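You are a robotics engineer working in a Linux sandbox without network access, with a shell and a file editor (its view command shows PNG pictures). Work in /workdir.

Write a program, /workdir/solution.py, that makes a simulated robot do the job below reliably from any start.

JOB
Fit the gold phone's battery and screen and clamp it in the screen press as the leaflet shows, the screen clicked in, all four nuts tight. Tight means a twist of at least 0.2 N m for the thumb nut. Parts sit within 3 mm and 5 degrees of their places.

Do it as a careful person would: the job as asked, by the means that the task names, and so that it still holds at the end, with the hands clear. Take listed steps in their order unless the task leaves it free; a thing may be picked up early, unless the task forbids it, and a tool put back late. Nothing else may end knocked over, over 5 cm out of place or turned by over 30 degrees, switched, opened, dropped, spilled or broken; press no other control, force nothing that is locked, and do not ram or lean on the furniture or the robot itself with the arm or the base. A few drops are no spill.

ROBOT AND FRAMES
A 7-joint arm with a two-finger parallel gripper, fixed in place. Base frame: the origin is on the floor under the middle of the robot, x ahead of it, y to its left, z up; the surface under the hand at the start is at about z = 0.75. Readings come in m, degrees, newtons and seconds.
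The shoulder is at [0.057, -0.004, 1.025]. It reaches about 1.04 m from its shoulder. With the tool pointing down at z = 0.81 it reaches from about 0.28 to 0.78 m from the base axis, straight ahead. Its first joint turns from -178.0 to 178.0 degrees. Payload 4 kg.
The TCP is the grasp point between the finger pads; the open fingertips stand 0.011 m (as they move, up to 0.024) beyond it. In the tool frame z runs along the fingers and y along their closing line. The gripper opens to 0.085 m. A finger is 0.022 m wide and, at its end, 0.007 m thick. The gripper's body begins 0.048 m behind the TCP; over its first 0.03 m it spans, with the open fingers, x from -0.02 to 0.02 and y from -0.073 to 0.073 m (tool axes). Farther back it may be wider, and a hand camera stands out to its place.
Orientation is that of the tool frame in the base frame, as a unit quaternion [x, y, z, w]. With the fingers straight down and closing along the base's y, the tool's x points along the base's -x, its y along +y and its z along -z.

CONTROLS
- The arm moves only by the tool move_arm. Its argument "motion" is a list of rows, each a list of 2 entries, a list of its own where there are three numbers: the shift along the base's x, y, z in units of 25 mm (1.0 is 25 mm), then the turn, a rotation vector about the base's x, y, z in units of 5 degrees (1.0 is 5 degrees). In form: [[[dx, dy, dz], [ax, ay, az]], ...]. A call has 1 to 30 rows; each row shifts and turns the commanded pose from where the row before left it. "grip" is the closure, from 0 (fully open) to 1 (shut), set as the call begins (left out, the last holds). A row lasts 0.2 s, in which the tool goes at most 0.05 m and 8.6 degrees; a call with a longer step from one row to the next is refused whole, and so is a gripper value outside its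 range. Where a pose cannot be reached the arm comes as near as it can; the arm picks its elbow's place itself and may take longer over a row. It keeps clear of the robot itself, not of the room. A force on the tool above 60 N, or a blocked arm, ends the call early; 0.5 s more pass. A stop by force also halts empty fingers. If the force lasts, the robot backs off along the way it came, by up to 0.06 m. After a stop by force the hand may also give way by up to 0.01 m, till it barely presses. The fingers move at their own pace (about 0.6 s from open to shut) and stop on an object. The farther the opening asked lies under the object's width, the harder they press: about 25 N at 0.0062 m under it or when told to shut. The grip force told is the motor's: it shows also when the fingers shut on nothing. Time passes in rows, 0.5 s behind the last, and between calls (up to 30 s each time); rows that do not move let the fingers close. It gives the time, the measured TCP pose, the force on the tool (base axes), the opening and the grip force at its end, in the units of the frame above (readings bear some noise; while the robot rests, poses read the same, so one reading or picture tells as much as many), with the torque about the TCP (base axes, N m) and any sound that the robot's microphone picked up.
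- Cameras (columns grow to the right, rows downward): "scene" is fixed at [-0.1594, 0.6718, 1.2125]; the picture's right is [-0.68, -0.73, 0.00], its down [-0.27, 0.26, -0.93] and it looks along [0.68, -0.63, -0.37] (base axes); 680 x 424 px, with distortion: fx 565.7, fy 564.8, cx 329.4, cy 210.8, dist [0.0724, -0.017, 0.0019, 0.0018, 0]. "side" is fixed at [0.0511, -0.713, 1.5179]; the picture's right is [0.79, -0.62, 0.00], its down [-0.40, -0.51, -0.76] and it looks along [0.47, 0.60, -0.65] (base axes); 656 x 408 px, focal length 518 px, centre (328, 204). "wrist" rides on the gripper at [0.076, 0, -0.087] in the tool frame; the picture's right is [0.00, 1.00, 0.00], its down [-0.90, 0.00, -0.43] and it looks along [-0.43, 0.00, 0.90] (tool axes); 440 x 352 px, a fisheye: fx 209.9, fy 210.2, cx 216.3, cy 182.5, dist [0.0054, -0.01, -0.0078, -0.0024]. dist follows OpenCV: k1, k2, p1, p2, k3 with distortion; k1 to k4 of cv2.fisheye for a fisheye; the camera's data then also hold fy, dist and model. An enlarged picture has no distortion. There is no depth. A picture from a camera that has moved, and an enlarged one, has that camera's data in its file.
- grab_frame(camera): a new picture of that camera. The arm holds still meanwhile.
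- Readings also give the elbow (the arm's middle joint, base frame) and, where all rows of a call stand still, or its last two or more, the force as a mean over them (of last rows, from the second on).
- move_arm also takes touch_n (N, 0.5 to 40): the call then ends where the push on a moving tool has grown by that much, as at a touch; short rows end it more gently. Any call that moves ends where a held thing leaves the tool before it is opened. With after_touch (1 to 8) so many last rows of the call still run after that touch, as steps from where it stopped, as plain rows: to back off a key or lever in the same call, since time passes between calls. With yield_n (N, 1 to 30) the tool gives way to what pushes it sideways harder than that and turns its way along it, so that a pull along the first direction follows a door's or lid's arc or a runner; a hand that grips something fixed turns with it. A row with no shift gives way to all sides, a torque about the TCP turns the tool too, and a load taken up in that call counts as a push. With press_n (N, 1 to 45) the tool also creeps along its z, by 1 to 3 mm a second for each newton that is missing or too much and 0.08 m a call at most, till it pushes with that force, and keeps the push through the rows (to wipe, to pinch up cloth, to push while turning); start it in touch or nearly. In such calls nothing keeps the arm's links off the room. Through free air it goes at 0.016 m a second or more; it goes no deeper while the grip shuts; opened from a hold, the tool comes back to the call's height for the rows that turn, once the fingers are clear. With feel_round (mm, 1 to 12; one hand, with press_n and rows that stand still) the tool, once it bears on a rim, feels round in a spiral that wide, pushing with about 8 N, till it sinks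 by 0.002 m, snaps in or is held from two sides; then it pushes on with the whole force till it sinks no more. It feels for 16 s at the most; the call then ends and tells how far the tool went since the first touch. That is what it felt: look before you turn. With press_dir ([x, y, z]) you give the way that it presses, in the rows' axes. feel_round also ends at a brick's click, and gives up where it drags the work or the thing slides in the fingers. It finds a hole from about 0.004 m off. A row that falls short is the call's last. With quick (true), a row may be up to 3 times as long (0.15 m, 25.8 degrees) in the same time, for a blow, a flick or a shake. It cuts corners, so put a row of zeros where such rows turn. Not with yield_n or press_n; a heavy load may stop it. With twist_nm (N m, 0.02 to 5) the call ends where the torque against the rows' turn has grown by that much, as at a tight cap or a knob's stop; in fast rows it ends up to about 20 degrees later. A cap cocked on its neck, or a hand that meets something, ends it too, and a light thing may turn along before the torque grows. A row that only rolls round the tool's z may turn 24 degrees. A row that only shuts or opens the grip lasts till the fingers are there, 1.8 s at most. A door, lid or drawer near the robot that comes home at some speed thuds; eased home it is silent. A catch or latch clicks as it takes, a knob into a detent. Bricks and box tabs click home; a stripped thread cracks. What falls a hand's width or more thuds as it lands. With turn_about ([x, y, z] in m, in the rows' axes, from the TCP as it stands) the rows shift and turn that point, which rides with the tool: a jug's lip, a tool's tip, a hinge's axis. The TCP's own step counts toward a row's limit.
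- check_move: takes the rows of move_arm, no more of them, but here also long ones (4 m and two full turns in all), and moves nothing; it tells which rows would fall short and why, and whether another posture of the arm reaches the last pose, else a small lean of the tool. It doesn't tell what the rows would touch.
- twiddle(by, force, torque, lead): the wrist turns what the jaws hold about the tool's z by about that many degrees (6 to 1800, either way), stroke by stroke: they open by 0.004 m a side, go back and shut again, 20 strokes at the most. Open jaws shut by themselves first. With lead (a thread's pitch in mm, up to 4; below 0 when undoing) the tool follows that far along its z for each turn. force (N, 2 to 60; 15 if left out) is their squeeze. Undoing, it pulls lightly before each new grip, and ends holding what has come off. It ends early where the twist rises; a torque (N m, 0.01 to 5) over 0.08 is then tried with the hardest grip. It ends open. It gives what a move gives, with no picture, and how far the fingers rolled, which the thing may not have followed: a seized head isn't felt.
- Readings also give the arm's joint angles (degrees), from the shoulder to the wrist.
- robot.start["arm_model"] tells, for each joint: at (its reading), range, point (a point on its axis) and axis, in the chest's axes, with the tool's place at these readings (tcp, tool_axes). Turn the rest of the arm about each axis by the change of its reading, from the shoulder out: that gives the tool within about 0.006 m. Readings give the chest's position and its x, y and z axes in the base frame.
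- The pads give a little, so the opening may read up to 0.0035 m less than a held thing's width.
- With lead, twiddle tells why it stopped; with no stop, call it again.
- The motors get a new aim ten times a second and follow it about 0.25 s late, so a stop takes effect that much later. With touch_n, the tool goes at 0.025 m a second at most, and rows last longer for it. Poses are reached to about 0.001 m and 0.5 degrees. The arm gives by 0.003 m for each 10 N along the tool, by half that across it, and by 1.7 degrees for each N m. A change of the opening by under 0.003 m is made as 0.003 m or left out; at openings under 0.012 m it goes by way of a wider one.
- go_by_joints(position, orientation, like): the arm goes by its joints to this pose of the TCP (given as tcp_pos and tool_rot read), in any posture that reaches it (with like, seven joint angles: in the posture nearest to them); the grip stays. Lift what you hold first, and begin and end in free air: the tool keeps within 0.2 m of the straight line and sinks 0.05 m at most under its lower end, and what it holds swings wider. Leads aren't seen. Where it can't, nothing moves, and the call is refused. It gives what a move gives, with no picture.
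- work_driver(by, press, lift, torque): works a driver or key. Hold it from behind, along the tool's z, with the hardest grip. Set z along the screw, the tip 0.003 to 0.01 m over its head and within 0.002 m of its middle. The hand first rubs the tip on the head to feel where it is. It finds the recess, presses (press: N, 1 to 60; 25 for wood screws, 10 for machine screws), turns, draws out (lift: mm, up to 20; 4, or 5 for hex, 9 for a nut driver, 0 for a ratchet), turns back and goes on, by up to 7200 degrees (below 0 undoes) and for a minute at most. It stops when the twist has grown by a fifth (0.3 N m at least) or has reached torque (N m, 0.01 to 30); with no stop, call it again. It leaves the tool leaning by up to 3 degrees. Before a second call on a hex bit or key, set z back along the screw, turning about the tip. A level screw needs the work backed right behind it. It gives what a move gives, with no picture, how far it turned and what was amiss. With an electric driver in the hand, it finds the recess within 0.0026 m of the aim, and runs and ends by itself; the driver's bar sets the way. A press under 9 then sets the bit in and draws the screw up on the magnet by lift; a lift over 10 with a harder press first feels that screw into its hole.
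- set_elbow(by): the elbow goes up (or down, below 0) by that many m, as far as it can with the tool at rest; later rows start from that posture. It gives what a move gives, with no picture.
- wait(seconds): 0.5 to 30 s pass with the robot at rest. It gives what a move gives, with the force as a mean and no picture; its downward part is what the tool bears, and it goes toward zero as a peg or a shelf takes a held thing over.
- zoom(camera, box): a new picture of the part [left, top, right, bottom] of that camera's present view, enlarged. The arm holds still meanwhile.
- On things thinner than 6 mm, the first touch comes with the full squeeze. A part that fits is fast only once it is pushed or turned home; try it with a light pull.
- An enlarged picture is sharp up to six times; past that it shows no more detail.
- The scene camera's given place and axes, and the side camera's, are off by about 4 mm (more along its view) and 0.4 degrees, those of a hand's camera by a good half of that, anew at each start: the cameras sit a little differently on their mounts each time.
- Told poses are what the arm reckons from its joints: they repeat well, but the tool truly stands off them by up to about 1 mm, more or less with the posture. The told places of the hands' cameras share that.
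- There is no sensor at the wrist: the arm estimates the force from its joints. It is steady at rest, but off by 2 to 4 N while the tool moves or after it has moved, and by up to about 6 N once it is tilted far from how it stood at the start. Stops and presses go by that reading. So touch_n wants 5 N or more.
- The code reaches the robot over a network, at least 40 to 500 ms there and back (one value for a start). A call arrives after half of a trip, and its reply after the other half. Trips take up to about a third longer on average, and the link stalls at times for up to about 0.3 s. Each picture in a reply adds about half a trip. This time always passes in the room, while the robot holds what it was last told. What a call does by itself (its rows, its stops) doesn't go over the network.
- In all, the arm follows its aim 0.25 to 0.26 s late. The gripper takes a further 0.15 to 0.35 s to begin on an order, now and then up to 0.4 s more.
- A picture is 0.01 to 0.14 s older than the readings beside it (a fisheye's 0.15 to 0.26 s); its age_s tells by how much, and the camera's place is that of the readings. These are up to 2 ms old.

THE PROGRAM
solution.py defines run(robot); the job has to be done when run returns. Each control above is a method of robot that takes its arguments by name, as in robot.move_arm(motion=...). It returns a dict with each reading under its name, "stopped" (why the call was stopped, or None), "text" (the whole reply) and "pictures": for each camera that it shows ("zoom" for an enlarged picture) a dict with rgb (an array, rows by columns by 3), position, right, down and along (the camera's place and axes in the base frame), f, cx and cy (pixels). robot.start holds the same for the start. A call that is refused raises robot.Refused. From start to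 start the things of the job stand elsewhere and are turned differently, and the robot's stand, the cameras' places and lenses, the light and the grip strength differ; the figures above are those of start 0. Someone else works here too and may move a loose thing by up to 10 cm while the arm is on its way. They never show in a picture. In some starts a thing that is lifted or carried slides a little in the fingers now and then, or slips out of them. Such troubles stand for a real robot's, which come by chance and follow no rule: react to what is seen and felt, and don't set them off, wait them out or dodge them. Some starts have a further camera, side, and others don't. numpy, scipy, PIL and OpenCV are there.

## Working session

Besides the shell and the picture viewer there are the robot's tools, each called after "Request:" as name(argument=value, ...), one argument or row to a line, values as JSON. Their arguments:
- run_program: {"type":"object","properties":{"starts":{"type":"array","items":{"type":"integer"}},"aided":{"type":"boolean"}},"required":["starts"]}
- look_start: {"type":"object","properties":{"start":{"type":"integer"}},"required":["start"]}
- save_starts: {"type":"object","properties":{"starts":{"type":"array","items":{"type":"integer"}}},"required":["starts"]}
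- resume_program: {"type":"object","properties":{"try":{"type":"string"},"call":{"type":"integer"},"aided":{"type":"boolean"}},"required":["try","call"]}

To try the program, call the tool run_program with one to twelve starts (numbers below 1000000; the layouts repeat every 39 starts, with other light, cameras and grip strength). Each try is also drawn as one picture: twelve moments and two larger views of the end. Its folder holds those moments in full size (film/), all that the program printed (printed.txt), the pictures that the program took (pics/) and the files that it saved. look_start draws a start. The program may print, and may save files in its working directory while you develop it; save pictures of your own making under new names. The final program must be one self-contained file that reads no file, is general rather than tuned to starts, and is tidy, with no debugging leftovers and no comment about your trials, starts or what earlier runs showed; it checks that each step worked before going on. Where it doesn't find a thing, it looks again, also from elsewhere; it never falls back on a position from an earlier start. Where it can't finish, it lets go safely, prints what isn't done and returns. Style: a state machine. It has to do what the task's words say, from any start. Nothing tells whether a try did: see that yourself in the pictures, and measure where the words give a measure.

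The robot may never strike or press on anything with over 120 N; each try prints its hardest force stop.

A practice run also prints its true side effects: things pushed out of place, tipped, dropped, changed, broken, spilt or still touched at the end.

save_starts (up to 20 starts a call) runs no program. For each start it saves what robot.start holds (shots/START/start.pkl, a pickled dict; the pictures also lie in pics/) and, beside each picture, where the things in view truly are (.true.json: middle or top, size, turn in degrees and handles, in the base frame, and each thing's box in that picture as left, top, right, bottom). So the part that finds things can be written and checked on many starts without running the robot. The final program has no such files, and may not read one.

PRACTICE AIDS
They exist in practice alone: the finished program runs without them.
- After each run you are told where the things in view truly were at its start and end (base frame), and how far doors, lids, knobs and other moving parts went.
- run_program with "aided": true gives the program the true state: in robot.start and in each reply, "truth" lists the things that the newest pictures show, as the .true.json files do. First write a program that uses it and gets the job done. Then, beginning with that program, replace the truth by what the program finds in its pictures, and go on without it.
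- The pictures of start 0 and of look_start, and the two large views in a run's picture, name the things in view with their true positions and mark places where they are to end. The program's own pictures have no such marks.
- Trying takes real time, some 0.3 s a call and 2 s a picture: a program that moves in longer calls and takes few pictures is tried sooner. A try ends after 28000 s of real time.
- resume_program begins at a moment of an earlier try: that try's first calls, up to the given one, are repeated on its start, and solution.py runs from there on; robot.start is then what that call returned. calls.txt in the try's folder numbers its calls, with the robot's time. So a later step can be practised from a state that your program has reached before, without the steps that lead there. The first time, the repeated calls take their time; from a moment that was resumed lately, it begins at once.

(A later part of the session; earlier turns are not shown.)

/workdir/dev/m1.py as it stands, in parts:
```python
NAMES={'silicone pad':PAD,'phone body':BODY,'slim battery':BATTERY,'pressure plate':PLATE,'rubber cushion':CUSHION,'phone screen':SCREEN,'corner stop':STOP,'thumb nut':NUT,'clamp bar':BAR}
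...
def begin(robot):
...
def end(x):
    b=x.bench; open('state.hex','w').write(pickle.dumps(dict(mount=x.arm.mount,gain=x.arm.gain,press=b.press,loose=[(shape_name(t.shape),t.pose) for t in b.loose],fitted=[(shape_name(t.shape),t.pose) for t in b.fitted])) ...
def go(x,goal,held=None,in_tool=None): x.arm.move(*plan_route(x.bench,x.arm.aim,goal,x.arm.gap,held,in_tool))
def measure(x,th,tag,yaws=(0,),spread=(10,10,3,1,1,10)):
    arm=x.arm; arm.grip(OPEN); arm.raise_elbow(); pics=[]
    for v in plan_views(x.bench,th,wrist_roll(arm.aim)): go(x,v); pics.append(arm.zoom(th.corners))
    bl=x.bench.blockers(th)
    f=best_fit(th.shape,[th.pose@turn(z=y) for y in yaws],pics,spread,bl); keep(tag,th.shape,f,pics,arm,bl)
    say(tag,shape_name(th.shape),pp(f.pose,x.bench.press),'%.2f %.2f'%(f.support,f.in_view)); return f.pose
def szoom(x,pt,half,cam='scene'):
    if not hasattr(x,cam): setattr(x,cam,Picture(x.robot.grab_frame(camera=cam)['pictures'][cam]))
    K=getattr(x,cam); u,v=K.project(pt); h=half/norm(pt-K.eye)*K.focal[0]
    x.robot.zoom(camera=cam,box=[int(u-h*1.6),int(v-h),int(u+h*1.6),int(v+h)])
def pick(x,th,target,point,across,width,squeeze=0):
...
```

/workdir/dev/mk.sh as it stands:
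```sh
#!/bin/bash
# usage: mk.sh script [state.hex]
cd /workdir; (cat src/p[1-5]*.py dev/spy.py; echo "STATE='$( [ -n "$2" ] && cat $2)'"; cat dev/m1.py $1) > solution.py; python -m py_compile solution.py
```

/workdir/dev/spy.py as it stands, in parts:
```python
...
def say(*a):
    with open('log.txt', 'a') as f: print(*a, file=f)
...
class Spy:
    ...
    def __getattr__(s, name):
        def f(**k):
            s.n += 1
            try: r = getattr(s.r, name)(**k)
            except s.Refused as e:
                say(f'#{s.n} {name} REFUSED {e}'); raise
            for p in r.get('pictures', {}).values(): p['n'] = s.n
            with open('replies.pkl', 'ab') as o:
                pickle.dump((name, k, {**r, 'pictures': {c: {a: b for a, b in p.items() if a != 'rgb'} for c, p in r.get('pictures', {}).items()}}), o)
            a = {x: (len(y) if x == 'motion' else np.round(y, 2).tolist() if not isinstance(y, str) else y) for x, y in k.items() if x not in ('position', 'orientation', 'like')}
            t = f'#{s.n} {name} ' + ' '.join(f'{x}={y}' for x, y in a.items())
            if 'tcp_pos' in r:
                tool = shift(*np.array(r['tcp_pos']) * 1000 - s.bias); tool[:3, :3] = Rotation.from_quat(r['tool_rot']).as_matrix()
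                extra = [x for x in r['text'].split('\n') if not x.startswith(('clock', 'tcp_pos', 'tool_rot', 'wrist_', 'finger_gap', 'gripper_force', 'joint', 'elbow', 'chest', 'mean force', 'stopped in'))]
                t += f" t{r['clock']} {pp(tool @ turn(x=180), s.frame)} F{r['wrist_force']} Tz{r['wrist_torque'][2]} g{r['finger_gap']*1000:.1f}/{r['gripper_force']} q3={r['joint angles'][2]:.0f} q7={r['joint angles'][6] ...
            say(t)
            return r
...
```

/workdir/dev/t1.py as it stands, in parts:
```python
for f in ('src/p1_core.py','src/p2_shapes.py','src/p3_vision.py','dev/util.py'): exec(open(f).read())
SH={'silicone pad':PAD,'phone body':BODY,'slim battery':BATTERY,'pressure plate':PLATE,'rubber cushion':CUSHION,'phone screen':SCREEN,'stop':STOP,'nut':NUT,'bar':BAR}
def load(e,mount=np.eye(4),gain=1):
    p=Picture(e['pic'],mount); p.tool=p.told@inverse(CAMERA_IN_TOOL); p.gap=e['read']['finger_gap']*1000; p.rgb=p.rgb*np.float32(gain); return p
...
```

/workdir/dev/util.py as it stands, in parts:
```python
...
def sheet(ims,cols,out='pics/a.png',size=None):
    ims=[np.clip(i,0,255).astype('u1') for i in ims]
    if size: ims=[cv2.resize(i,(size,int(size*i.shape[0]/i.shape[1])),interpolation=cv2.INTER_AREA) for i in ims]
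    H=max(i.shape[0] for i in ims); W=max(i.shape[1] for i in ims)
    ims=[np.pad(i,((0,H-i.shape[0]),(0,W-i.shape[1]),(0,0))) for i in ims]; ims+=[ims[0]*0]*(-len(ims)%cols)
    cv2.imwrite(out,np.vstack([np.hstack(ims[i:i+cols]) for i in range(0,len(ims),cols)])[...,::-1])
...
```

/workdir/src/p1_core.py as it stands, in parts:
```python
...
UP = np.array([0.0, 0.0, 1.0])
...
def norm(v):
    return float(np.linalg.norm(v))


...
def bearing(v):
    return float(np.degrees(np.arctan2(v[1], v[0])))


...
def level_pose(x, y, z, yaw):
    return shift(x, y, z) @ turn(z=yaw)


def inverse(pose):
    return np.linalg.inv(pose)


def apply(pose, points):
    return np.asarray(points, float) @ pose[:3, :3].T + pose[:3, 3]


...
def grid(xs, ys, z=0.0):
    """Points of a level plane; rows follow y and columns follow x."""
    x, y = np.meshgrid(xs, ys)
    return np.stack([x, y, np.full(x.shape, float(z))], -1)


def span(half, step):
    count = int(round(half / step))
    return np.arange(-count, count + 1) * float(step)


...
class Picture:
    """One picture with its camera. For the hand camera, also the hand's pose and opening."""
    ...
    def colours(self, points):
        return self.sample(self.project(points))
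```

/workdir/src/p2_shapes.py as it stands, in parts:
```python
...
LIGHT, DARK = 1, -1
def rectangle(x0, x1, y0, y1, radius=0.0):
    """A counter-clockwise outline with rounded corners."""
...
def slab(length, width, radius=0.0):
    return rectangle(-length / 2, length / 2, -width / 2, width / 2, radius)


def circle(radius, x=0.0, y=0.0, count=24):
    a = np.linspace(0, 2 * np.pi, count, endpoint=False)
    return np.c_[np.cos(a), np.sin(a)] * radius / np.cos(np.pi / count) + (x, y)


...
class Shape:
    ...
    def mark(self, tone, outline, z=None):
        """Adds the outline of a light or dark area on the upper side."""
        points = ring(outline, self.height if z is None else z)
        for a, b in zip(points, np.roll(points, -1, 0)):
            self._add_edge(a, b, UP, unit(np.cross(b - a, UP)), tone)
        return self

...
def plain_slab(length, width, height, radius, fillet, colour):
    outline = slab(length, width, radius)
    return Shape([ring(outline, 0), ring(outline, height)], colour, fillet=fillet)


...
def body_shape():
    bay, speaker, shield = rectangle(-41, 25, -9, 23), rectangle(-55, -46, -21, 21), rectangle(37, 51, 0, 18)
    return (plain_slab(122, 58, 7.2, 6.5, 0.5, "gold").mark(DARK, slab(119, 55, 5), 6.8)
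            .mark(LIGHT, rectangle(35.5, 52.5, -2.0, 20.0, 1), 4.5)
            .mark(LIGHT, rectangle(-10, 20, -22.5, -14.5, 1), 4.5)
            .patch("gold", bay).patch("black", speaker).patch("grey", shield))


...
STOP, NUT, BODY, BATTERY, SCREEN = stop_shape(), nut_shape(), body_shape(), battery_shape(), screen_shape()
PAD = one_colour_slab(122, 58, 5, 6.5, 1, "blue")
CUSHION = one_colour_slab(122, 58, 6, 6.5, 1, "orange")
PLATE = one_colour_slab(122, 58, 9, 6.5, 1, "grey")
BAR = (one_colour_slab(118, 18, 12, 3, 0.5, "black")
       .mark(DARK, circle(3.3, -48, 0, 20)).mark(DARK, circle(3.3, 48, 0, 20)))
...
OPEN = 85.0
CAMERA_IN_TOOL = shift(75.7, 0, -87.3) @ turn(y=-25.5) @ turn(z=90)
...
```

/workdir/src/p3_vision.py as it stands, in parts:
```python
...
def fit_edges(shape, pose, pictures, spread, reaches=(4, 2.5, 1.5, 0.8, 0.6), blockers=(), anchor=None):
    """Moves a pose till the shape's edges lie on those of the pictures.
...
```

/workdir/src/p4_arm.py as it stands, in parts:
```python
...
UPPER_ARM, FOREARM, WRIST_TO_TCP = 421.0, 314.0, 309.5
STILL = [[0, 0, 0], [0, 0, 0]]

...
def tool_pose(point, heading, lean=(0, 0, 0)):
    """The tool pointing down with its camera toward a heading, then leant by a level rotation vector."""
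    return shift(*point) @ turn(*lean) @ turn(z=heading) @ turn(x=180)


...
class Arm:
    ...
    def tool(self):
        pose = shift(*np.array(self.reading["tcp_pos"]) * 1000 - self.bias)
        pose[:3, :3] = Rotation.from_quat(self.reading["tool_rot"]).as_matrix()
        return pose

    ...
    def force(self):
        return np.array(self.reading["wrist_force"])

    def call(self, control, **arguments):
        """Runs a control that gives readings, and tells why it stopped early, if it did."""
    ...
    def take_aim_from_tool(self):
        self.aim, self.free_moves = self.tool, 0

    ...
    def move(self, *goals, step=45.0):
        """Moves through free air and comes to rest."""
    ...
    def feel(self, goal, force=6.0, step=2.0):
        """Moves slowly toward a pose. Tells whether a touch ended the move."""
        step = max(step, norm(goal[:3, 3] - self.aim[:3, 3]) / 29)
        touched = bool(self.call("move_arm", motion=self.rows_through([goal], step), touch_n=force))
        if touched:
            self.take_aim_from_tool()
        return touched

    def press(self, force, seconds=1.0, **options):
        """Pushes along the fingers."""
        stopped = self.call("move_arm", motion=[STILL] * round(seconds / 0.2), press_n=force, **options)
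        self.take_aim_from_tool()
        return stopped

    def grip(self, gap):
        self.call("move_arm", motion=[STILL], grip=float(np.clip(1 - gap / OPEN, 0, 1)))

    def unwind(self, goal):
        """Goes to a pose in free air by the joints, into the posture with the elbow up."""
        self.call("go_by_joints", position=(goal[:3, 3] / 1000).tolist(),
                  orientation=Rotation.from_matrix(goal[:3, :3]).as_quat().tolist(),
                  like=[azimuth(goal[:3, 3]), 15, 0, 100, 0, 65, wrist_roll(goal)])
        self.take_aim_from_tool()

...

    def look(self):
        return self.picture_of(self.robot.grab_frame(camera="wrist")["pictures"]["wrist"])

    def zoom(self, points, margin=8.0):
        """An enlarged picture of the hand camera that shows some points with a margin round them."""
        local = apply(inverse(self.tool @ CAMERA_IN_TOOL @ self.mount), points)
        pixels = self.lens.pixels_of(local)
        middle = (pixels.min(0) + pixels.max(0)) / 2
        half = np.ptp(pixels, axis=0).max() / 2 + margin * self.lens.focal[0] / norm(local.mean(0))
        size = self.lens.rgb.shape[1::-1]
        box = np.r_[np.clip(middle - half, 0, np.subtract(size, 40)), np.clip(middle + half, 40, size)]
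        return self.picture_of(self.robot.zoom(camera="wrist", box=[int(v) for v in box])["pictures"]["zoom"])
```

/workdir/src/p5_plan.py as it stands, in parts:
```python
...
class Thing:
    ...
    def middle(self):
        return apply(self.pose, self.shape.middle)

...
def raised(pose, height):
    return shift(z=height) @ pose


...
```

View /workdir/pics/a.png

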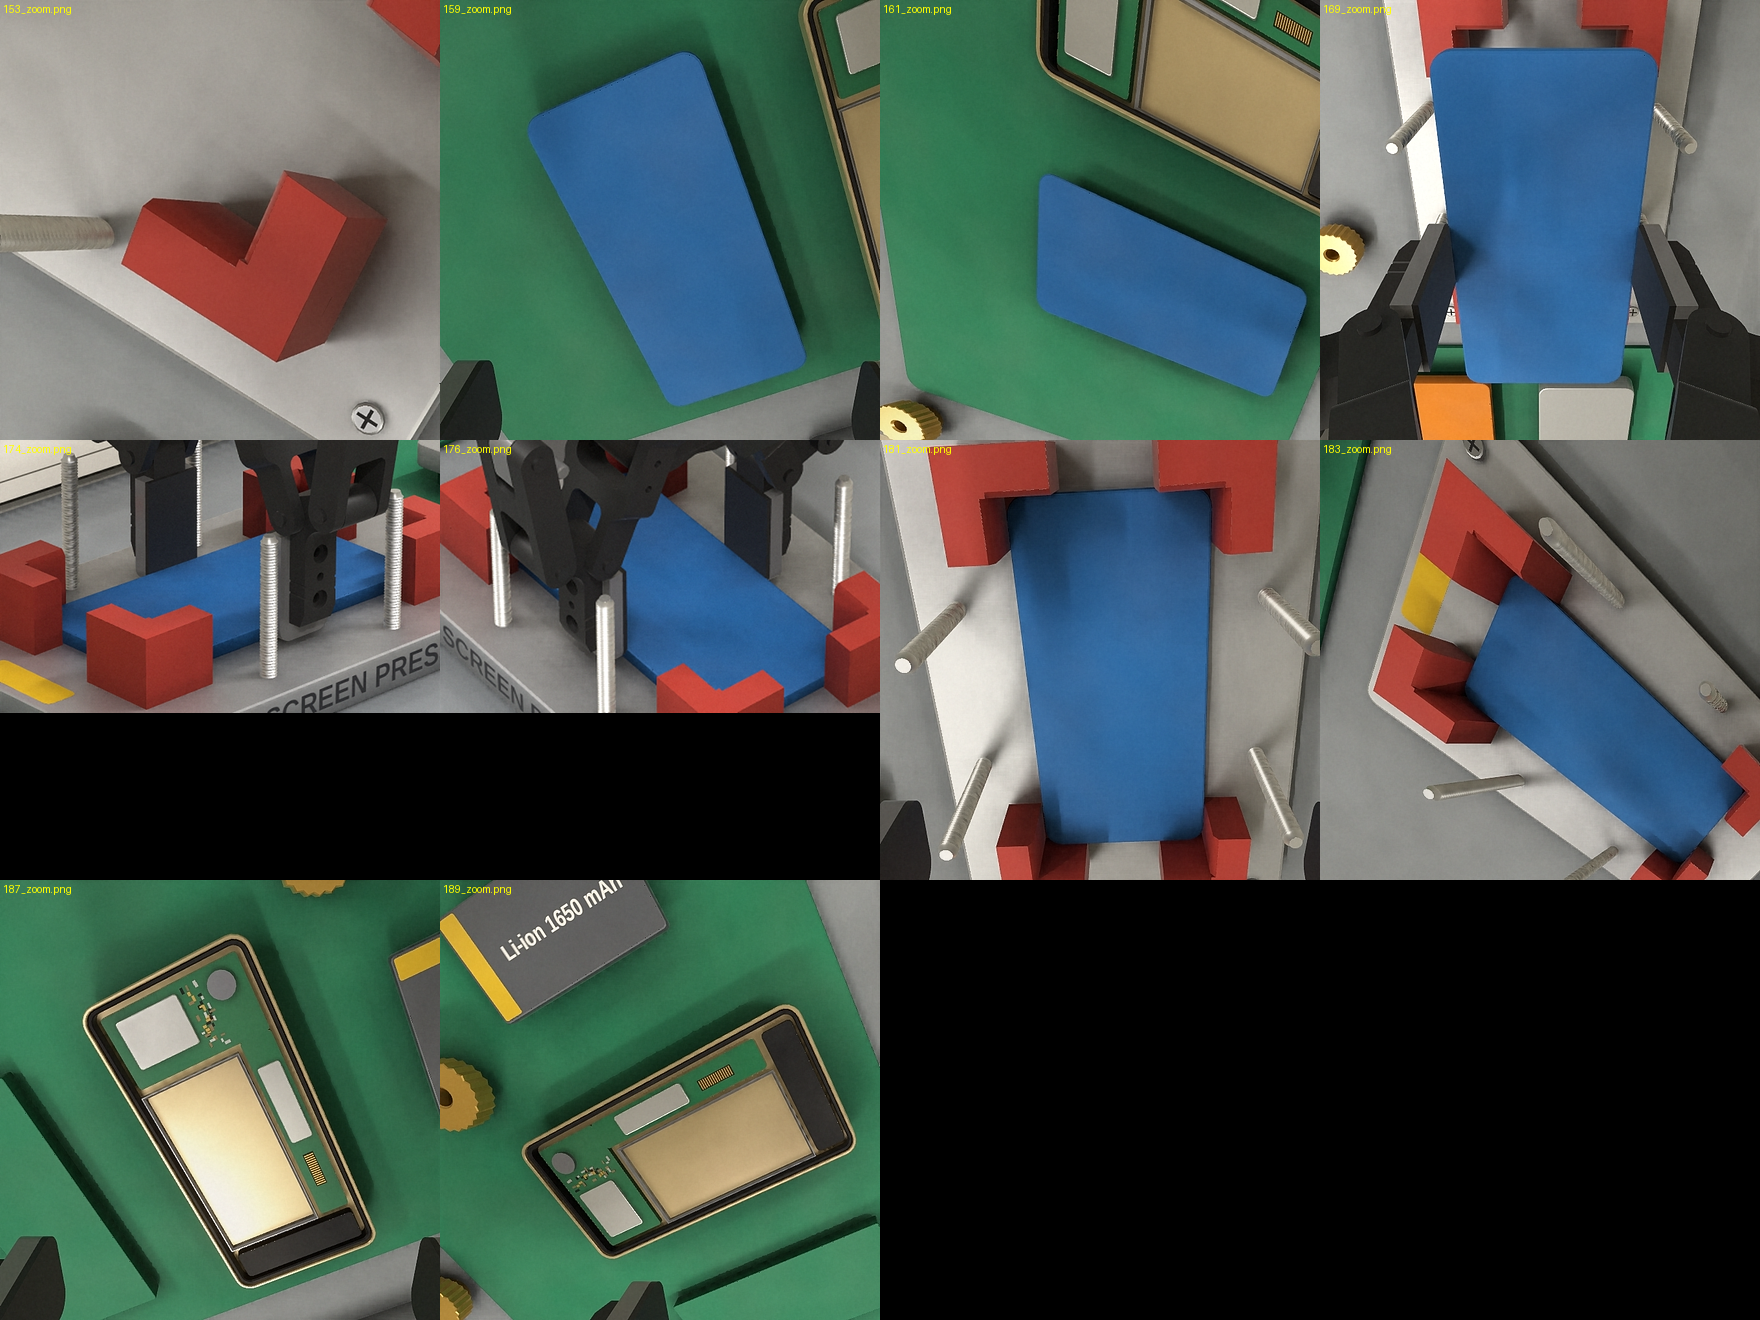

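```bash
cd /workdir
cat >> dev/util.py <<'EOF'
def records(f):
    out=[]
    try:
        with open(f,'rb') as o:
            while True: out.append(pickle.load(o))
    except (EOFError,FileNotFoundError,pickle.UnpicklingError): return out
_idx={}
def pic_of(run,meta,gap,mount,gain):
    if run not in _idx: _idx[run]=[(json.load(open(f)),f[:-4]+'png') for f in sorted(glob.glob(f'runs/{run}/pics/*.json'),key=lambda f:int(f.split('/')[-1].split('_')[0])) if 'true' not in f]
    if 'png' in meta: rgb=cv2.imdecode(meta['png'],1)
    else: rgb=cv2.imread([f for j,f in _idx[run] if np.allclose(j['position'],meta['position'],atol=1e-5) and abs(j['cx']-meta['cx'])<.01 and j.get('age_s')==meta.get('age_s')][0])[...,::-1]
    p=Picture({**meta,'rgb':rgb},mount,gap=gap); p.tool=p.told@inverse(CAMERA_IN_TOOL); p.rgb=p.rgb*np.float32(gain); p.n=meta.get('n'); return p
def fits(run):
    R=records(f'runs/{run}/fits.pkl')
    for r in R: r['run']=run; r['sh']=globals().get(r['shape'])
    return R
def pics(r): return [pic_of(r['run'],m,g,r['mount'],r['gain']) for m,g in r['pics']]
EOF
cat > dev/all.py <<'EOF'
import glob as _g
for _f in sorted(_g.glob('/workdir/src/p*.py'))+['/workdir/dev/util.py']: exec(compile(open(_f).read(),_f,'exec'))
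EOF
cat > dev/t2.py <<'EOF'
exec(open('dev/all.py').read())
r=[r for r in fits('010_start0') if r['shape']=='BODY'][0]; P=r['pose']; ims=[]
st=0.1; xs,ys=span(66,st),span(34,st)
for p in pics(r):
    print(apply(inverse(P),p.eye))
    im=np.clip(255*(np.clip(p.colours(apply(P,grid(xs,ys,5))),0,255)/255)**.7,0,255).astype('u1')
    for u in range(-60,61,5):
        for v in range(-30,31,5): cv2.circle(im,(int(round((u-xs[0])/st)),int(round((v-ys[0])/st))),2 if u%10==0==v%10 else 1,(255,0,0),-1)
    ims.append(im)
sheet(ims,1)
EOF
rm -f pics/a.png; python dev/t2.py
```

```text
[ 64.68 -31.45 167.98]
[-66.65 -23.29 167.38]
```

View /workdir/pics/a.png

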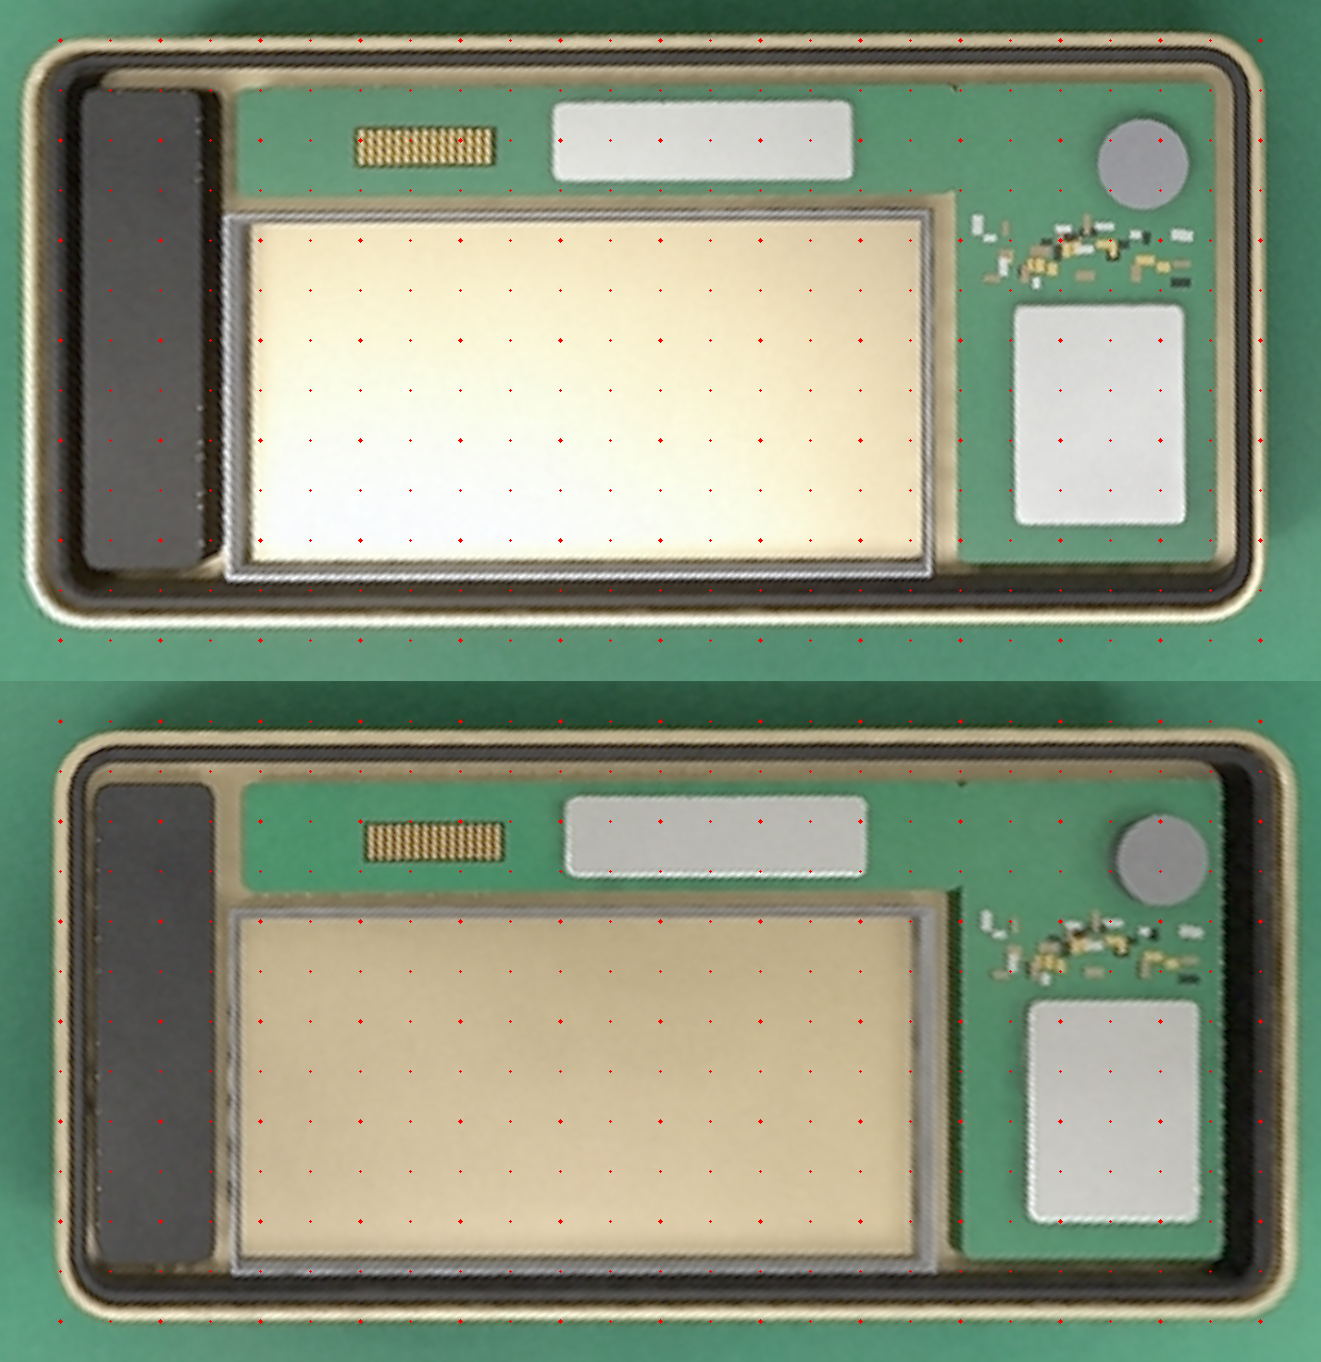

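```bash
cd /workdir && python - <<'EOF'
s=open('src/p2_shapes.py').read()
s=s.replace('''plain_slab(122, 58, 7.2, 6.5, 0.5, "gold").mark(DARK, slab(119, 55, 5), 6.8)
            .mark(LIGHT, rectangle(35.5, 52.5, -2.0, 20.0, 1), 4.5)
            .mark(LIGHT, rectangle(-10, 20, -22.5, -14.5, 1), 4.5)''','''plain_slab(122, 58, 7.2, 6.5, 0.5, "gold").mark(DARK, slab(119, 55, 5), 7.2)
            .mark(LIGHT, rectangle(35.5, 52.5, -2.0, 20.0, 1), 5)
            .mark(LIGHT, rectangle(-10, 20, -22.5, -14.5, 1), 5)''')
open('src/p2_shapes.py','w').write(s)
EOF
cat > dev/t3.py <<'EOF'
exec(open('dev/all.py').read())
for run in sys.argv[1:]:
  rep=records(f'runs/{run}/replies.pkl')
  for r in fits(run):
    if len(r['pics'])<2: continue
    out=[]
    for p in pics(r):
        P=level_pose(*r['pose'][:3,3],bearing(r['pose'][:3,0]))
        f=fit_edges(r['sh'],P,[p],(5,5,.001,.001,.001,5),blockers=r['blockers']); prev=rep[p.n-2][2]
        out+=[(inverse(r['press'])@f.pose)[:3,3],round(f.support,2),p.tool[:3,3]-np.array(prev['tcp_pos'])*1000]
    print(r['tag'],r['shape'],*out)
EOF
python dev/t3.py 009_start0 010_start0; sed -n 125,170p runs/010_start0/calls.txt | head -50 | cut -c1-60 | paste - - -
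```

```text
loose STOP [346.34  94.54 -10.61] 0.98 [ 0.7 -0.9  0. ] [346.27  94.63 -10.61] 0.95 [ 0.8  -0.79  0.19]
fitted STOP [ 59.19 -27.64   0.41] 0.99 [ 0.63 -0.45 -0.25] [ 59.47 -27.72   0.41] 0.95 [ 0.34 -0.34 -0.92]
loose STOP [ 10.06 166.88 -14.16] 0.94 [ 0.74 -0.88  0.1 ] [ 10.05 166.95 -14.16] 0.98 [ 0.5  -0.71 -0.14]
fitted STOP [-59.83 -27.33   0.18] 0.98 [ 0.25 -0.38 -0.06] [-59.85 -27.07   0.18] 0.99 [ 0.52 -0.55  0.01]
loose STOP [ 80.19 -99.38 -14.13] 0.99 [ 0.34 -0.58 -0.1 ] [ 80.3  -99.43 -14.13] 0.99 [ 0.53 -0.68  0.01]
fitted STOP [59.55 26.82  0.61] 0.99 [ 0.61 -0.32 -0.15] [59.55 27.46  0.61] 0.98 [ 0.57 -0.45  0.23]
loose STOP [ 41.15 107.79 -13.88] 0.97 [ 0.65 -0.54  0.09] [ 41.01 107.83 -13.88] 0.97 [ 0.86 -0.43  0.08]
fitted STOP [-58.99  27.33   1.  ] 0.97 [ 0.9  -0.5   0.22] [-58.84  27.39   1.  ] 0.97 [1.01 0.06 0.17]
loose PAD [209.25  77.06  -3.18] 0.98 [ 0.6  -0.76  0.21] [210.22  77.54  -3.18] 0.98 [ 0.49 -0.44 -0.04]
fitted PAD [ 0.64 -0.76  0.84] 0.77 [ 0.34 -0.45  0.36] [ 0.49 -0.35  0.84] 0.71 [ 0.89 -0.22  0.32]
loose BODY [209.65 -11.94  -3.18] 0.72 [ 1.22 -0.03  0.18] [210.9  -10.5   -3.18] 0.83 [ 0.58 -0.45 -0.01]
125 180.4 s zoom	126 182.5 s move_arm	127 182.6 s zoom
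128 183.8 s wait	129 183.9 s grab_frame	130 184.7 s move_arm
131 187.2 s move_arm	132 187.4 s zoom	133 189.4 s move_arm
134 189.6 s zoom	135 190.9 s move_arm	136 193.5 s move_arm
137 195.1 s move_arm	138 196.8 s move_arm	139 198.4 s move_arm
140 200.7 s move_arm	141 200.8 s zoom	142 202.5 s move_arm
143 207.4 s move_arm	144 208.5 s wait	145 208.6 s grab_frame
146 208.7 s zoom	147 208.9 s grab_frame	148 209.1 s zoom
149 210.3 s move_arm	150 211.5 s move_arm	151 212.9 s move_arm
152 214.2 s move_arm	153 214.3 s zoom	154 216.4 s move_arm
155 216.5 s zoom	156 217.4 s move_arm	157 219.8 s move_arm
158 219.9 s zoom	159 223.2 s move_arm	160 223.3 s zoom
161 224.9 s move_arm	162 228.8 s move_arm	163 230.3 s move_arm
164 232.1 s move_arm	165 233.7 s move_arm	166 235.5 s move_arm
```

```bash
cd /workdir && python - <<'EOF'
s=open('src/p4_arm.py').read()
s=s.replace('''    def look(self):
        return''','''    def settle(self):
        """Waits till the tool rests, since a picture is older than the pose told with it."""
        for _ in range(4):
            before = self.tool
            self.call("wait", seconds=0.5)
            if norm(self.tool[:3, 3] - before[:3, 3]) < 0.15:
                return

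    def look(self):
        self.settle()
        return''')
s=s.replace('''round them."""
        local =''','''round them."""
        self.settle()
        local =''')
s=s.replace('''        stopped = self.call("move_arm", motion=[STILL] * round(seconds / 0.2), press_n=force, **options)
        self.take_aim_from_tool()
        return stopped
''','''        stopped = self.call("move_arm", motion=[STILL] * round(seconds / 0.2), press_n=force, **options)
        self.take_aim_from_tool()
        return stopped

    def ease(self, unloaded):
        """Takes the push off the tool, down to near the force that it read in free air."""
        for _ in range(5):
            push = self.force[2] - unloaded
            if push < 3.0:
                break
            self.call("move_arm", motion=[[[0, 0, GIVE * push / 25], [0, 0, 0]], STILL, STILL])
        self.take_aim_from_tool()
''')
s=s.replace('''STILL = [[0''','''GIVE = 0.5  # mm by which the tool stays behind its aim for each newton of push
STILL = [[0''')
open('src/p4_arm.py','w').write(s)
s=open('dev/spy.py').read()
s=s.replace("for p in r.get('pictures', {}).values(): p['n'] = s.n","for p in r.get('pictures', {}).values(): p['n'] = s.n\n            s.truth = r.get('truth')")
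s=s.replace("'mean force', 'stopped in'))]","'mean force', 'stopped in'))]")
open('dev/spy.py','w').write(s)
EOF
cat > dev/m1b.py <<'EOF'
def refind(x,th):
    x.arm.grip(OPEN); x.arm.move(raised(x.arm.aim,80)); x.robot.grab_frame(camera='wrist'); x.robot.grab_frame(camera='side')
    t=min((t for t in x.robot.truth if NAMES[t['name']] is th.shape),key=lambda t:norm(np.array(t['centre'])*1000-x.arm.aim[:3,3])); say('refind',t)
    th.pose=level_pose(*np.array(t['centre'])*1000-th.shape.middle,t['yaw']+(90 if th.shape is BAR else 180))
def run(robot):
    x=begin(robot); arm=x.arm; b=x.bench; P=b.press
    for sh,z,off,w,tip,across in [(PAD,0,(0,0),58,1.2,90),(BODY,5,(0,0),58,1.5,90),(BATTERY,7,(-8,6.5),68,1.5,0),(SCREEN,12,(0,0),55,0,90),(CUSHION,14,(0,0),58,1.2,90),(PLATE,20,(0,0),58,1.5,90),(BAR,29,(28,0),18,3,90),(NUT,41,(28,48),26,5,90),(NUT,41,(28,-48),26,5,90)]:
        th=min((t for t in b.loose if t.shape is sh),key=lambda t:norm(t.middle[:2]))
        target=P@level_pose(*off,z,90 if sh in (BAR,NUT) else 0)
        for k in range(3):
            try:
                th.pose=measure(x,th,'loose',spread=(10,10,3,1,1,10) if not k else (10,10,5,10,10,10))
                if sh is NUT: th.pose=level_pose(*th.pose[:3,3],0)
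                elif not k and sh is not BAR: th.pose=level_pose(*th.pose[:2,3],761,bearing(th.pose[:3,0]))
                seat=pick(x,th,target,(0,0,tip),across,w); break
            except Trouble as e: say('trouble',e); refind(x,th)
        arm.move(raised(seat,(52 if sh in(BAR,NUT) else 28)-z),step=10); arm.settle(); f0=arm.force[2]; arm.feel(raised(seat,-5),6,1.5); arm.settle()
        if sh in (BATTERY,SCREEN,BAR,NUT): szoom(x,target[:3,3]+UP*5,30); arm.zoom(th.corners)
        if sh in (BAR,NUT): arm.press(12,1.0,feel_round=2); szoom(x,target[:3,3]+UP*5,30)
        if sh is NUT:
            for k in range(4):
                arm.call('twiddle',by=720,lead=1.0,torque=0.3,force=20); szoom(x,target[:3,3]+UP*5,30)
                if arm.reading['stopped']: break
        else: arm.grip(w+6)
        arm.take_aim_from_tool(); arm.move(raised(arm.aim,60))
        measure(x,th,'fitted',spread=(5,5,3,3,3,5))
        if sh in (BATTERY,SCREEN,PLATE):
            arm.grip(20); t=tool_pose(apply(target,(0,0,sh.height+24.3)),bearing(-P[:3,1]))
            go(x,raised(t,50)); arm.move(raised(t,8),step=15); arm.settle(); f0=arm.force[2]; arm.feel(raised(t,-6),6,1.0)
            for f in (10,20,30)[:3 if sh is SCREEN else 1]: arm.press(f,1.0)
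            arm.ease(f0); arm.move(raised(arm.aim,60))
            if sh is SCREEN: measure(x,th,'pressed',spread=(5,5,3,3,3,5))
        end(x)
EOF
dev/mk.sh dev/m1b.py runs/009_start0/state.hex
```

```text
(no output)
```

Request:
resume_program(
  try="009_start0",
  call=127,
  aided=true,
)

```text
start 0: the program ran to its end; ended at 970 s after 373 calls; force stops 0; side effects: none; picture: runs/011_start0/film.png
truly, at the start (base frame, m): corner stop middle [0.489, 0.321, 0.765], turned 130.0 degrees; corner stop middle [0.417, -0.015, 0.762], turned 16.0 degrees; corner stop middle [0.683, 0.056, 0.762], turned -142.0 degrees; corner stop middle [0.475, 0.016, 0.762], turned -90.0 degrees; silicone pad middle [0.506, 0.185, 0.763], turned -90.0 degrees; phone body middle [0.594, 0.185, 0.765], turned -90.0 degrees; slim battery middle [0.676, 0.185, 0.763], turned -90.0 degrees; rubber cushion middle [0.522, -0.23, 0.764], turned -90.0 degrees; pressure plate middle [0.61, -0.23, 0.765], turned -90.0 degrees; clamp bar middle [0.406, -0.353, 0.759], turned -134.0 degrees; clamp bar middle [0.712, -0.385, 0.758], turned -129.0 degrees; phone screen middle [0.436, -0.23, 0.762], turned -90.0 degrees; thumb nut middle [0.579, 0.341, 0.758], turned -51.0 degrees; thumb nut middle [0.476, -0.074, 0.758], turned 59.0 degrees; thumb nut middle [0.379, 0.318, 0.758], turned 15.0 degrees; thumb nut middle [0.65, 0.256, 0.761], turned 176.0 degrees
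truly, at the end (base frame, m): corner stop middle [0.611, 0.035, 0.776], turned -178.0 degrees; corner stop middle [0.611, -0.084, 0.776], turned 89.0 degrees; corner stop middle [0.556, 0.035, 0.776], turned -90.0 degrees; corner stop middle [0.556, -0.085, 0.776], turned -3.0 degrees; silicone pad middle [0.584, -0.025, 0.766], turned -90.0 degrees; phone body middle [0.584, -0.025, 0.772], turned -90.0 degrees; slim battery middle [0.578, -0.033, 0.773], turned -90.0 degrees; rubber cushion middle [0.584, -0.025, 0.782], turned -90.0 degrees; pressure plate middle [0.584, -0.026, 0.789], turned -90.0 degrees; clamp bar middle [0.583, 0.003, 0.801], turned 90.0 degrees; clamp bar middle [0.712, -0.385, 0.758], turned -129.0 degrees; phone screen middle [0.584, -0.025, 0.778], turned -90.0 degrees; thumb nut middle [0.579, 0.341, 0.758], turned -51.0 degrees; thumb nut middle [0.535, 0.003, 0.81], turned 27.0 degrees; thumb nut middle [0.668, 0.011, 0.758], turned 163.0 degrees; thumb nut middle [0.65, 0.256, 0.761], turned 176.0 degrees
```

```bash
cd /workdir; grep -v -E "zoom|grab|wait" runs/011_start0/log.txt | grep -E "press_n|touch_n|^[a-z]|twiddle|grip=1.0|STOP|\['" | cut -c1-420
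```

```text
loose PAD (209.9 77.2 -2.7|0.1 -0.4 -0.3) 0.82 1.00
#14 move_arm motion=1 grip=1.0 t201.9 (210.1 78.3 17.6|0.1 -0.1 -0.2) F[-1.6, 0.1, -0.2] Tz-0.19 g58.0/24.9 q3=-25 q7=45  
expected (-0.2 -1.1 -0.2|-0.1 0.1 -0.1)
held (-0.3 -0.0 1.1|2.0 -0.1 0.2) 0.98 0.76
held (-0.6 0.3 -0.2|-0.1 0.1 0.5) 0.69 0.80
seat tool (0.6 0.0 20.8|-0.0 0.0 0.0)
#23 move_arm motion=23 touch_n=6 t217.2 (0.7 -0.1 20.7|0.1 -0.1 -0.2) F[-1.7, -1.4, 2.8] Tz-0.15 g58.0/24.9 q3=-26 q7=72 STOP:stopped in row 23: TOUCH 
fitted PAD (0.5 -0.1 0.3|-0.5 -0.2 0.0) 0.78 0.78
loose BODY (210.1 -10.7 -2.2|0.4 0.2 0.0) 0.88 1.00
#48 move_arm motion=1 grip=1.0 t249.9 (209.5 -10.2 17.9|0.0 0.2 0.1) F[-2.2, -0.5, 1.0] Tz-0.21 g58.0/24.3 q3=-26 q7=53  
expected (0.7 -0.5 -0.2|-0.0 -0.2 -0.1)
held (0.4 -0.0 0.4|0.1 0.0 -0.3) 0.92 0.90
held (0.4 -0.1 -0.2|0.0 -0.2 -0.2) 0.86 0.90
seat tool (-0.4 0.0 26.1|-0.0 0.0 0.0)
#57 move_arm motion=19 touch_n=6 t264.5 (-0.2 0.1 26.1|-0.0 0.2 -0.2) F[-1.2, -0.6, 2.4] Tz-0.21 g58.0/24.6 q3=-26 q7=72 STOP:stopped in row 19: TOUCH 
fitted BODY (0.2 -0.0 5.3|1.4 0.4 -0.3) 0.85 0.84
loose BATTERY (209.6 -93.1 -2.6|-0.2 -0.9 0.1) 0.91 1.00
#81 move_arm motion=1 grip=1.0 t294.9 (210.1 -93.0 14.9|0.2 -0.0 -89.6) F[0.0, -1.1, 1.2] Tz-0.14 g68.0/24.3 q3=-4 q7=-18  
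expected (-0.5 -0.1 0.2|-0.0 0.2 -0.3)
held (-0.2 0.5 0.7|0.4 0.4 -0.2) 0.97 0.84
held (-0.1 0.8 0.2|0.0 0.2 -0.2) 0.95 0.83
seat tool (-8.0 5.7 25.1|-0.0 0.0 -90.0)
#89 move_arm motion=18 touch_n=6 t308.2 (-7.9 5.0 27.0|0.2 -0.1 -90.1) F[-1.4, -1.1, 1.6] Tz-0.22 g68.0/25.1 q3=-5 q7=0 STOP:stopped in row 17: TOUCH 
fitted BATTERY (-8.0 6.5 7.0|0.0 0.0 0.0) 0.00 0.00
#111 move_arm motion=14 touch_n=6 t333.6 (-7.6 5.7 36.9|0.0 0.0 -90.0) F[-2.5, -1.7, 1.2] Tz-0.14 g19.6/0.1 q3=-4 q7=0 STOP:stopped in row 12: TOUCH 
#112 move_arm motion=5 press_n=10 t335.2 (-8.0 5.2 36.5|-0.0 -0.5 -89.8) F[-3.5, -1.5, 10.2] Tz-0.11 g19.9/0.3 q3=-4 q7=0  
loose SCREEN (-204.9 147.5 -2.5|-0.1 0.1 0.0) 0.91 1.00
#128 move_arm motion=1 grip=1.0 t355.5 (-204.8 147.6 16.1|0.2 -0.0 -179.9) F[-0.7, -0.5, -0.3] Tz-0.24 g54.9/25.0 q3=17 q7=-41  
expected (-0.2 0.0 0.7|0.2 -0.0 -0.1)
held (-0.0 0.1 1.8|-0.9 0.2 0.0) 0.97 0.87
held (0.3 -0.2 0.7|0.2 -0.0 0.1) 0.76 0.87
seat tool (-0.3 0.0 31.3|-0.0 0.0 180.0)
#136 move_arm motion=14 touch_n=6 t368.4 (0.2 -0.6 32.3|0.1 0.1 -179.9) F[-1.4, -0.2, 1.3] Tz-0.23 g54.9/25.0 q3=19 q7=-72 STOP:stopped in row 14: TOUCH 
fitted SCREEN (0.3 -0.8 13.9|-0.1 0.3 0.2) 0.92 0.98
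#157 move_arm motion=14 touch_n=6 t393.5 (-0.2 -0.3 39.4|0.0 0.2 -90.0) F[-1.1, -1.1, 3.0] Tz-0.22 g19.6/0.1 q3=-3 q7=1 STOP:stopped in row 11: TOUCH 
#158 move_arm motion=5 press_n=10 t395.1 (-0.3 -0.5 38.8|0.0 0.1 -90.0) F[-3.2, -1.0, 9.5] Tz-0.23 g19.6/0.0 q3=-3 q7=1  
#159 move_arm motion=5 press_n=20 t396.7 (-0.4 -0.7 38.2|-0.0 -0.1 -90.0) F[-6.7, -1.1, 19.6] Tz-0.22 g19.9/0.4 q3=-3 q7=1  
#160 move_arm motion=5 press_n=30 t398.3 (-0.4 -0.8 37.7|-0.0 -0.5 -90.0) F[-8.5, -0.9, 29.7] Tz-0.24 g20.7/2.2 q3=-3 q7=1  
pressed SCREEN (-0.1 -1.0 14.0|-0.7 -0.2 0.2) 0.93 0.98
loose CUSHION (-205.3 61.6 -2.6|0.0 -0.1 -0.0) 0.90 1.00
#185 move_arm motion=1 grip=1.0 t431.0 (-205.2 61.8 17.9|0.0 0.0 -179.9) F[-0.9, 1.0, 2.5] Tz-0.23 g56.0/24.9 q3=21 q7=-46  
expected (-0.1 -0.2 -0.5|0.0 0.0 -0.1)
held (1.1 0.5 -2.2|1.3 -1.8 0.4) 0.89 0.73
held (0.6 1.1 -0.5|-0.0 -0.0 -0.1) 0.66 0.72
seat tool (-0.6 0.0 35.1|-0.0 0.0 180.0)
#193 move_arm motion=13 touch_n=6 t443.0 (-0.8 0.1 36.1|-0.2 0.0 -179.9) F[-1.4, 2.2, 1.6] Tz-0.22 g56.0/24.1 q3=22 q7=-71 STOP:stopped in row 11: TOUCH 
fitted CUSHION (-0.8 0.1 15.8|-1.8 -0.3 0.0) 0.79 0.82
loose PLATE (-204.6 -26.3 -2.4|-0.4 -0.0 0.1) 0.87 1.00
#219 move_arm motion=1 grip=1.0 t473.2 (-204.4 -26.5 18.5|0.3 0.2 -180.0) F[-1.3, -0.1, 0.6] Tz-0.19 g58.0/25.0 q3=21 q7=-53  
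expected (-0.3 0.3 -0.8|0.3 0.2 0.1)
held (-0.5 0.1 -0.4|0.3 0.1 -0.1) 0.88 0.74
held (-0.5 -0.1 -0.8|0.3 0.2 -0.3) 0.84 0.74
seat tool (0.5 0.0 41.7|-0.0 0.0 180.0)
#228 move_arm motion=9 touch_n=6 t485.8 (0.4 -0.4 42.7|-0.0 -0.2 -179.9) F[-0.1, 0.5, -0.3] Tz-0.2 g58.0/24.9 q3=21 q7=-72 STOP:stopped in row 9: TOUCH 
fitted PLATE (-0.3 -0.4 21.2|-0.7 -0.1 0.0) 0.81 0.93
#244 move_arm motion=15 touch_n=6 t507.6 (-0.2 -0.4 54.0|-0.1 -0.1 -90.2) F[-1.7, -0.3, 3.6] Tz-0.26 g20.4/0.1 q3=-0 q7=2 STOP:stopped in row 14: TOUCH 
#245 move_arm motion=5 press_n=10 t509.1 (-0.2 -0.6 53.4|-0.1 -0.2 -90.2) F[-4.0, -0.5, 10.4] Tz-0.28 g20.4/0.0 q3=-0 q7=2  
loose BAR (-327.7 177.8 -10.4|0.3 -0.2 -134.1) 0.93 1.00
#260 move_arm motion=1 grip=1.0 t531.1 (-327.1 178.0 17.3|-0.6 0.3 45.9) F[-1.1, -1.3, 0.5] Tz-0.24 g17.9/24.5 q3=53 q7=-136  
expected (0.4 -0.5 -0.5|-0.3 0.0 -0.0)
held (1.0 0.1 -2.5|-0.4 0.7 0.0) 0.93 0.71
held (0.8 0.2 -0.5|-0.3 0.0 0.2) 0.73 0.69
seat tool (28.0 -0.8 56.7|-0.0 0.0 -90.0)
#270 move_arm motion=19 touch_n=6 t550.4 (28.6 -0.6 60.3|-0.2 0.1 -90.0) F[-0.9, -0.1, 3.5] Tz-0.23 g17.9/24.6 q3=2 q7=1 STOP:stopped in row 16: TOUCH 
#275 move_arm motion=5 press_n=12 feel_round=2 t569.2 (28.2 0.4 59.8|-0.5 -0.6 -90.9) F[-1.7, -2.2, 3.2] Tz-0.17 g17.9/24.4 q3=2 q7=0 STOP:stopped in row 5: it sank and bears again, or is held from two sides ['the tool went since the first touch: [-0.0009, -0.0005, -0.0001]']
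fitted BAR (28.2 0.7 31.0|-0.9 0.7 89.5) 0.97 0.83
loose NUT (-49.4 107.6 -13.9|-0.4 0.2 154.6) 0.82 1.00
#301 move_arm motion=1 grip=1.0 t603.5 (-50.0 106.7 14.5|0.1 0.0 89.7) F[-1.5, 1.5, 2.4] Tz-0.37 g26.0/24.9 q3=49 q7=-124  
expected (-0.9 0.7 0.3|0.1 -0.0 0.2)
held (0.2 0.1 -0.6|0.1 1.0 0.2) 0.88 0.79
held (-0.2 0.2 0.3|0.1 -0.0 0.2) 0.79 0.81
seat tool (28.0 48.2 69.4|-0.0 0.0 -90.0)
#310 move_arm motion=11 touch_n=6 t618.5 (27.6 46.9 74.2|0.1 -0.1 -90.2) F[0.4, -0.6, -1.6] Tz-0.26 g24.9/24.5 q3=6 q7=4 STOP:stopped in row 6: TOUCH 
#315 move_arm motion=5 press_n=12 feel_round=2 t638.2 (27.6 47.0 73.7|0.0 -0.6 -91.0) F[1.6, -1.2, 8.0] Tz-0.28 g24.9/25.0 q3=6 q7=3  ['the tool went since the first touch: [-0.0001, 0.0, -0.0005]']
#317 twiddle by=720 lead=1.0 torque=0.3 force=20 t687.6 (28.1 48.0 72.1|0.1 0.5 89.9) F[-1.5, -0.3, -0.9] Tz-0.35 g38.1/0.1 q3=50 q7=-145  ['fingers rolled: 720.0', 'strokes: 5']
#319 twiddle by=720 lead=1.0 torque=0.3 force=20 t746.1 (28.2 48.3 70.3|0.5 0.3 89.6) F[-2.4, 0.3, 1.5] Tz-0.33 g38.1/0.1 q3=49 q7=-146  ['fingers rolled: 720.0', 'strokes: 5']
#321 twiddle by=720 lead=1.0 torque=0.3 force=20 t804.4 (28.3 48.2 68.2|1.3 0.2 89.6) F[-1.2, -1.0, 0.0] Tz-0.2 g38.1/0.0 q3=50 q7=-147  ['fingers rolled: 720.0', 'strokes: 5']
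#323 twiddle by=720 lead=1.0 torque=0.3 force=20 t871.0 (28.8 48.6 67.7|0.6 -1.5 -173.2) F[-0.4, -1.3, -1.1] Tz-0.27 g38.1/0.1 q3=24 q7=-68 STOP:the twist at the wrist rose to the torque asked for ['fingers rolled: 610.0', 'strokes: 6', 'stopped: the twist at the wrist rose to the torque asked for']
fitted NUT (28.2 48.1 38.1|0.6 0.7 90.8) 0.77 1.00
loose NUT (343.3 204.0 -13.8|0.1 0.0 101.9) 0.78 1.00
#345 move_arm motion=1 grip=1.0 t900.8 (342.4 204.4 15.6|0.0 -0.1 89.8) F[-1.8, -0.7, -0.2] Tz-0.27 g26.0/24.6 q3=-44 q7=95  
expected (0.4 0.9 -0.7|-0.0 -0.1 0.1)
held (1.0 0.2 -1.8|-0.3 1.1 0.0) 0.85 0.87
held (0.5 0.2 -0.7|-0.0 -0.1 0.1) 0.76 0.85
seat tool (28.0 -48.5 70.4|-0.0 0.0 -90.0)
#354 move_arm motion=11 touch_n=6 t915.8 (27.6 -49.1 81.2|0.0 0.0 -89.7) F[-1.5, 0.7, 0.5] Tz-0.24 g26.0/24.5 q3=-4 q7=-2 STOP:stopped in row 5: TOUCH 
#360 move_arm motion=5 press_n=12 feel_round=2 t936.6 (28.1 -48.2 77.9|0.0 0.0 -90.4) F[-2.5, -2.3, 8.8] Tz-0.27 g26.0/25.4 q3=-3 q7=-2  ['the tool went since the first touch: [-0.0013, 0.0007, -0.003]']
#362 twiddle by=720 lead=1.0 torque=0.3 force=20 t959.2 (30.6 -56.0 74.7|-0.4 0.4 -99.8) F[-1.6, -1.5, -0.3] Tz-0.29 g0.0/20.2 q3=0 q7=-10 STOP:the grip shut on nothing ['fingers rolled: 190.0', 'strokes: 2', 'stopped: the grip shut on nothing']
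fitted NUT (28.9 -50.7 41.5|0.1 0.4 90.2) 0.16 1.00
```

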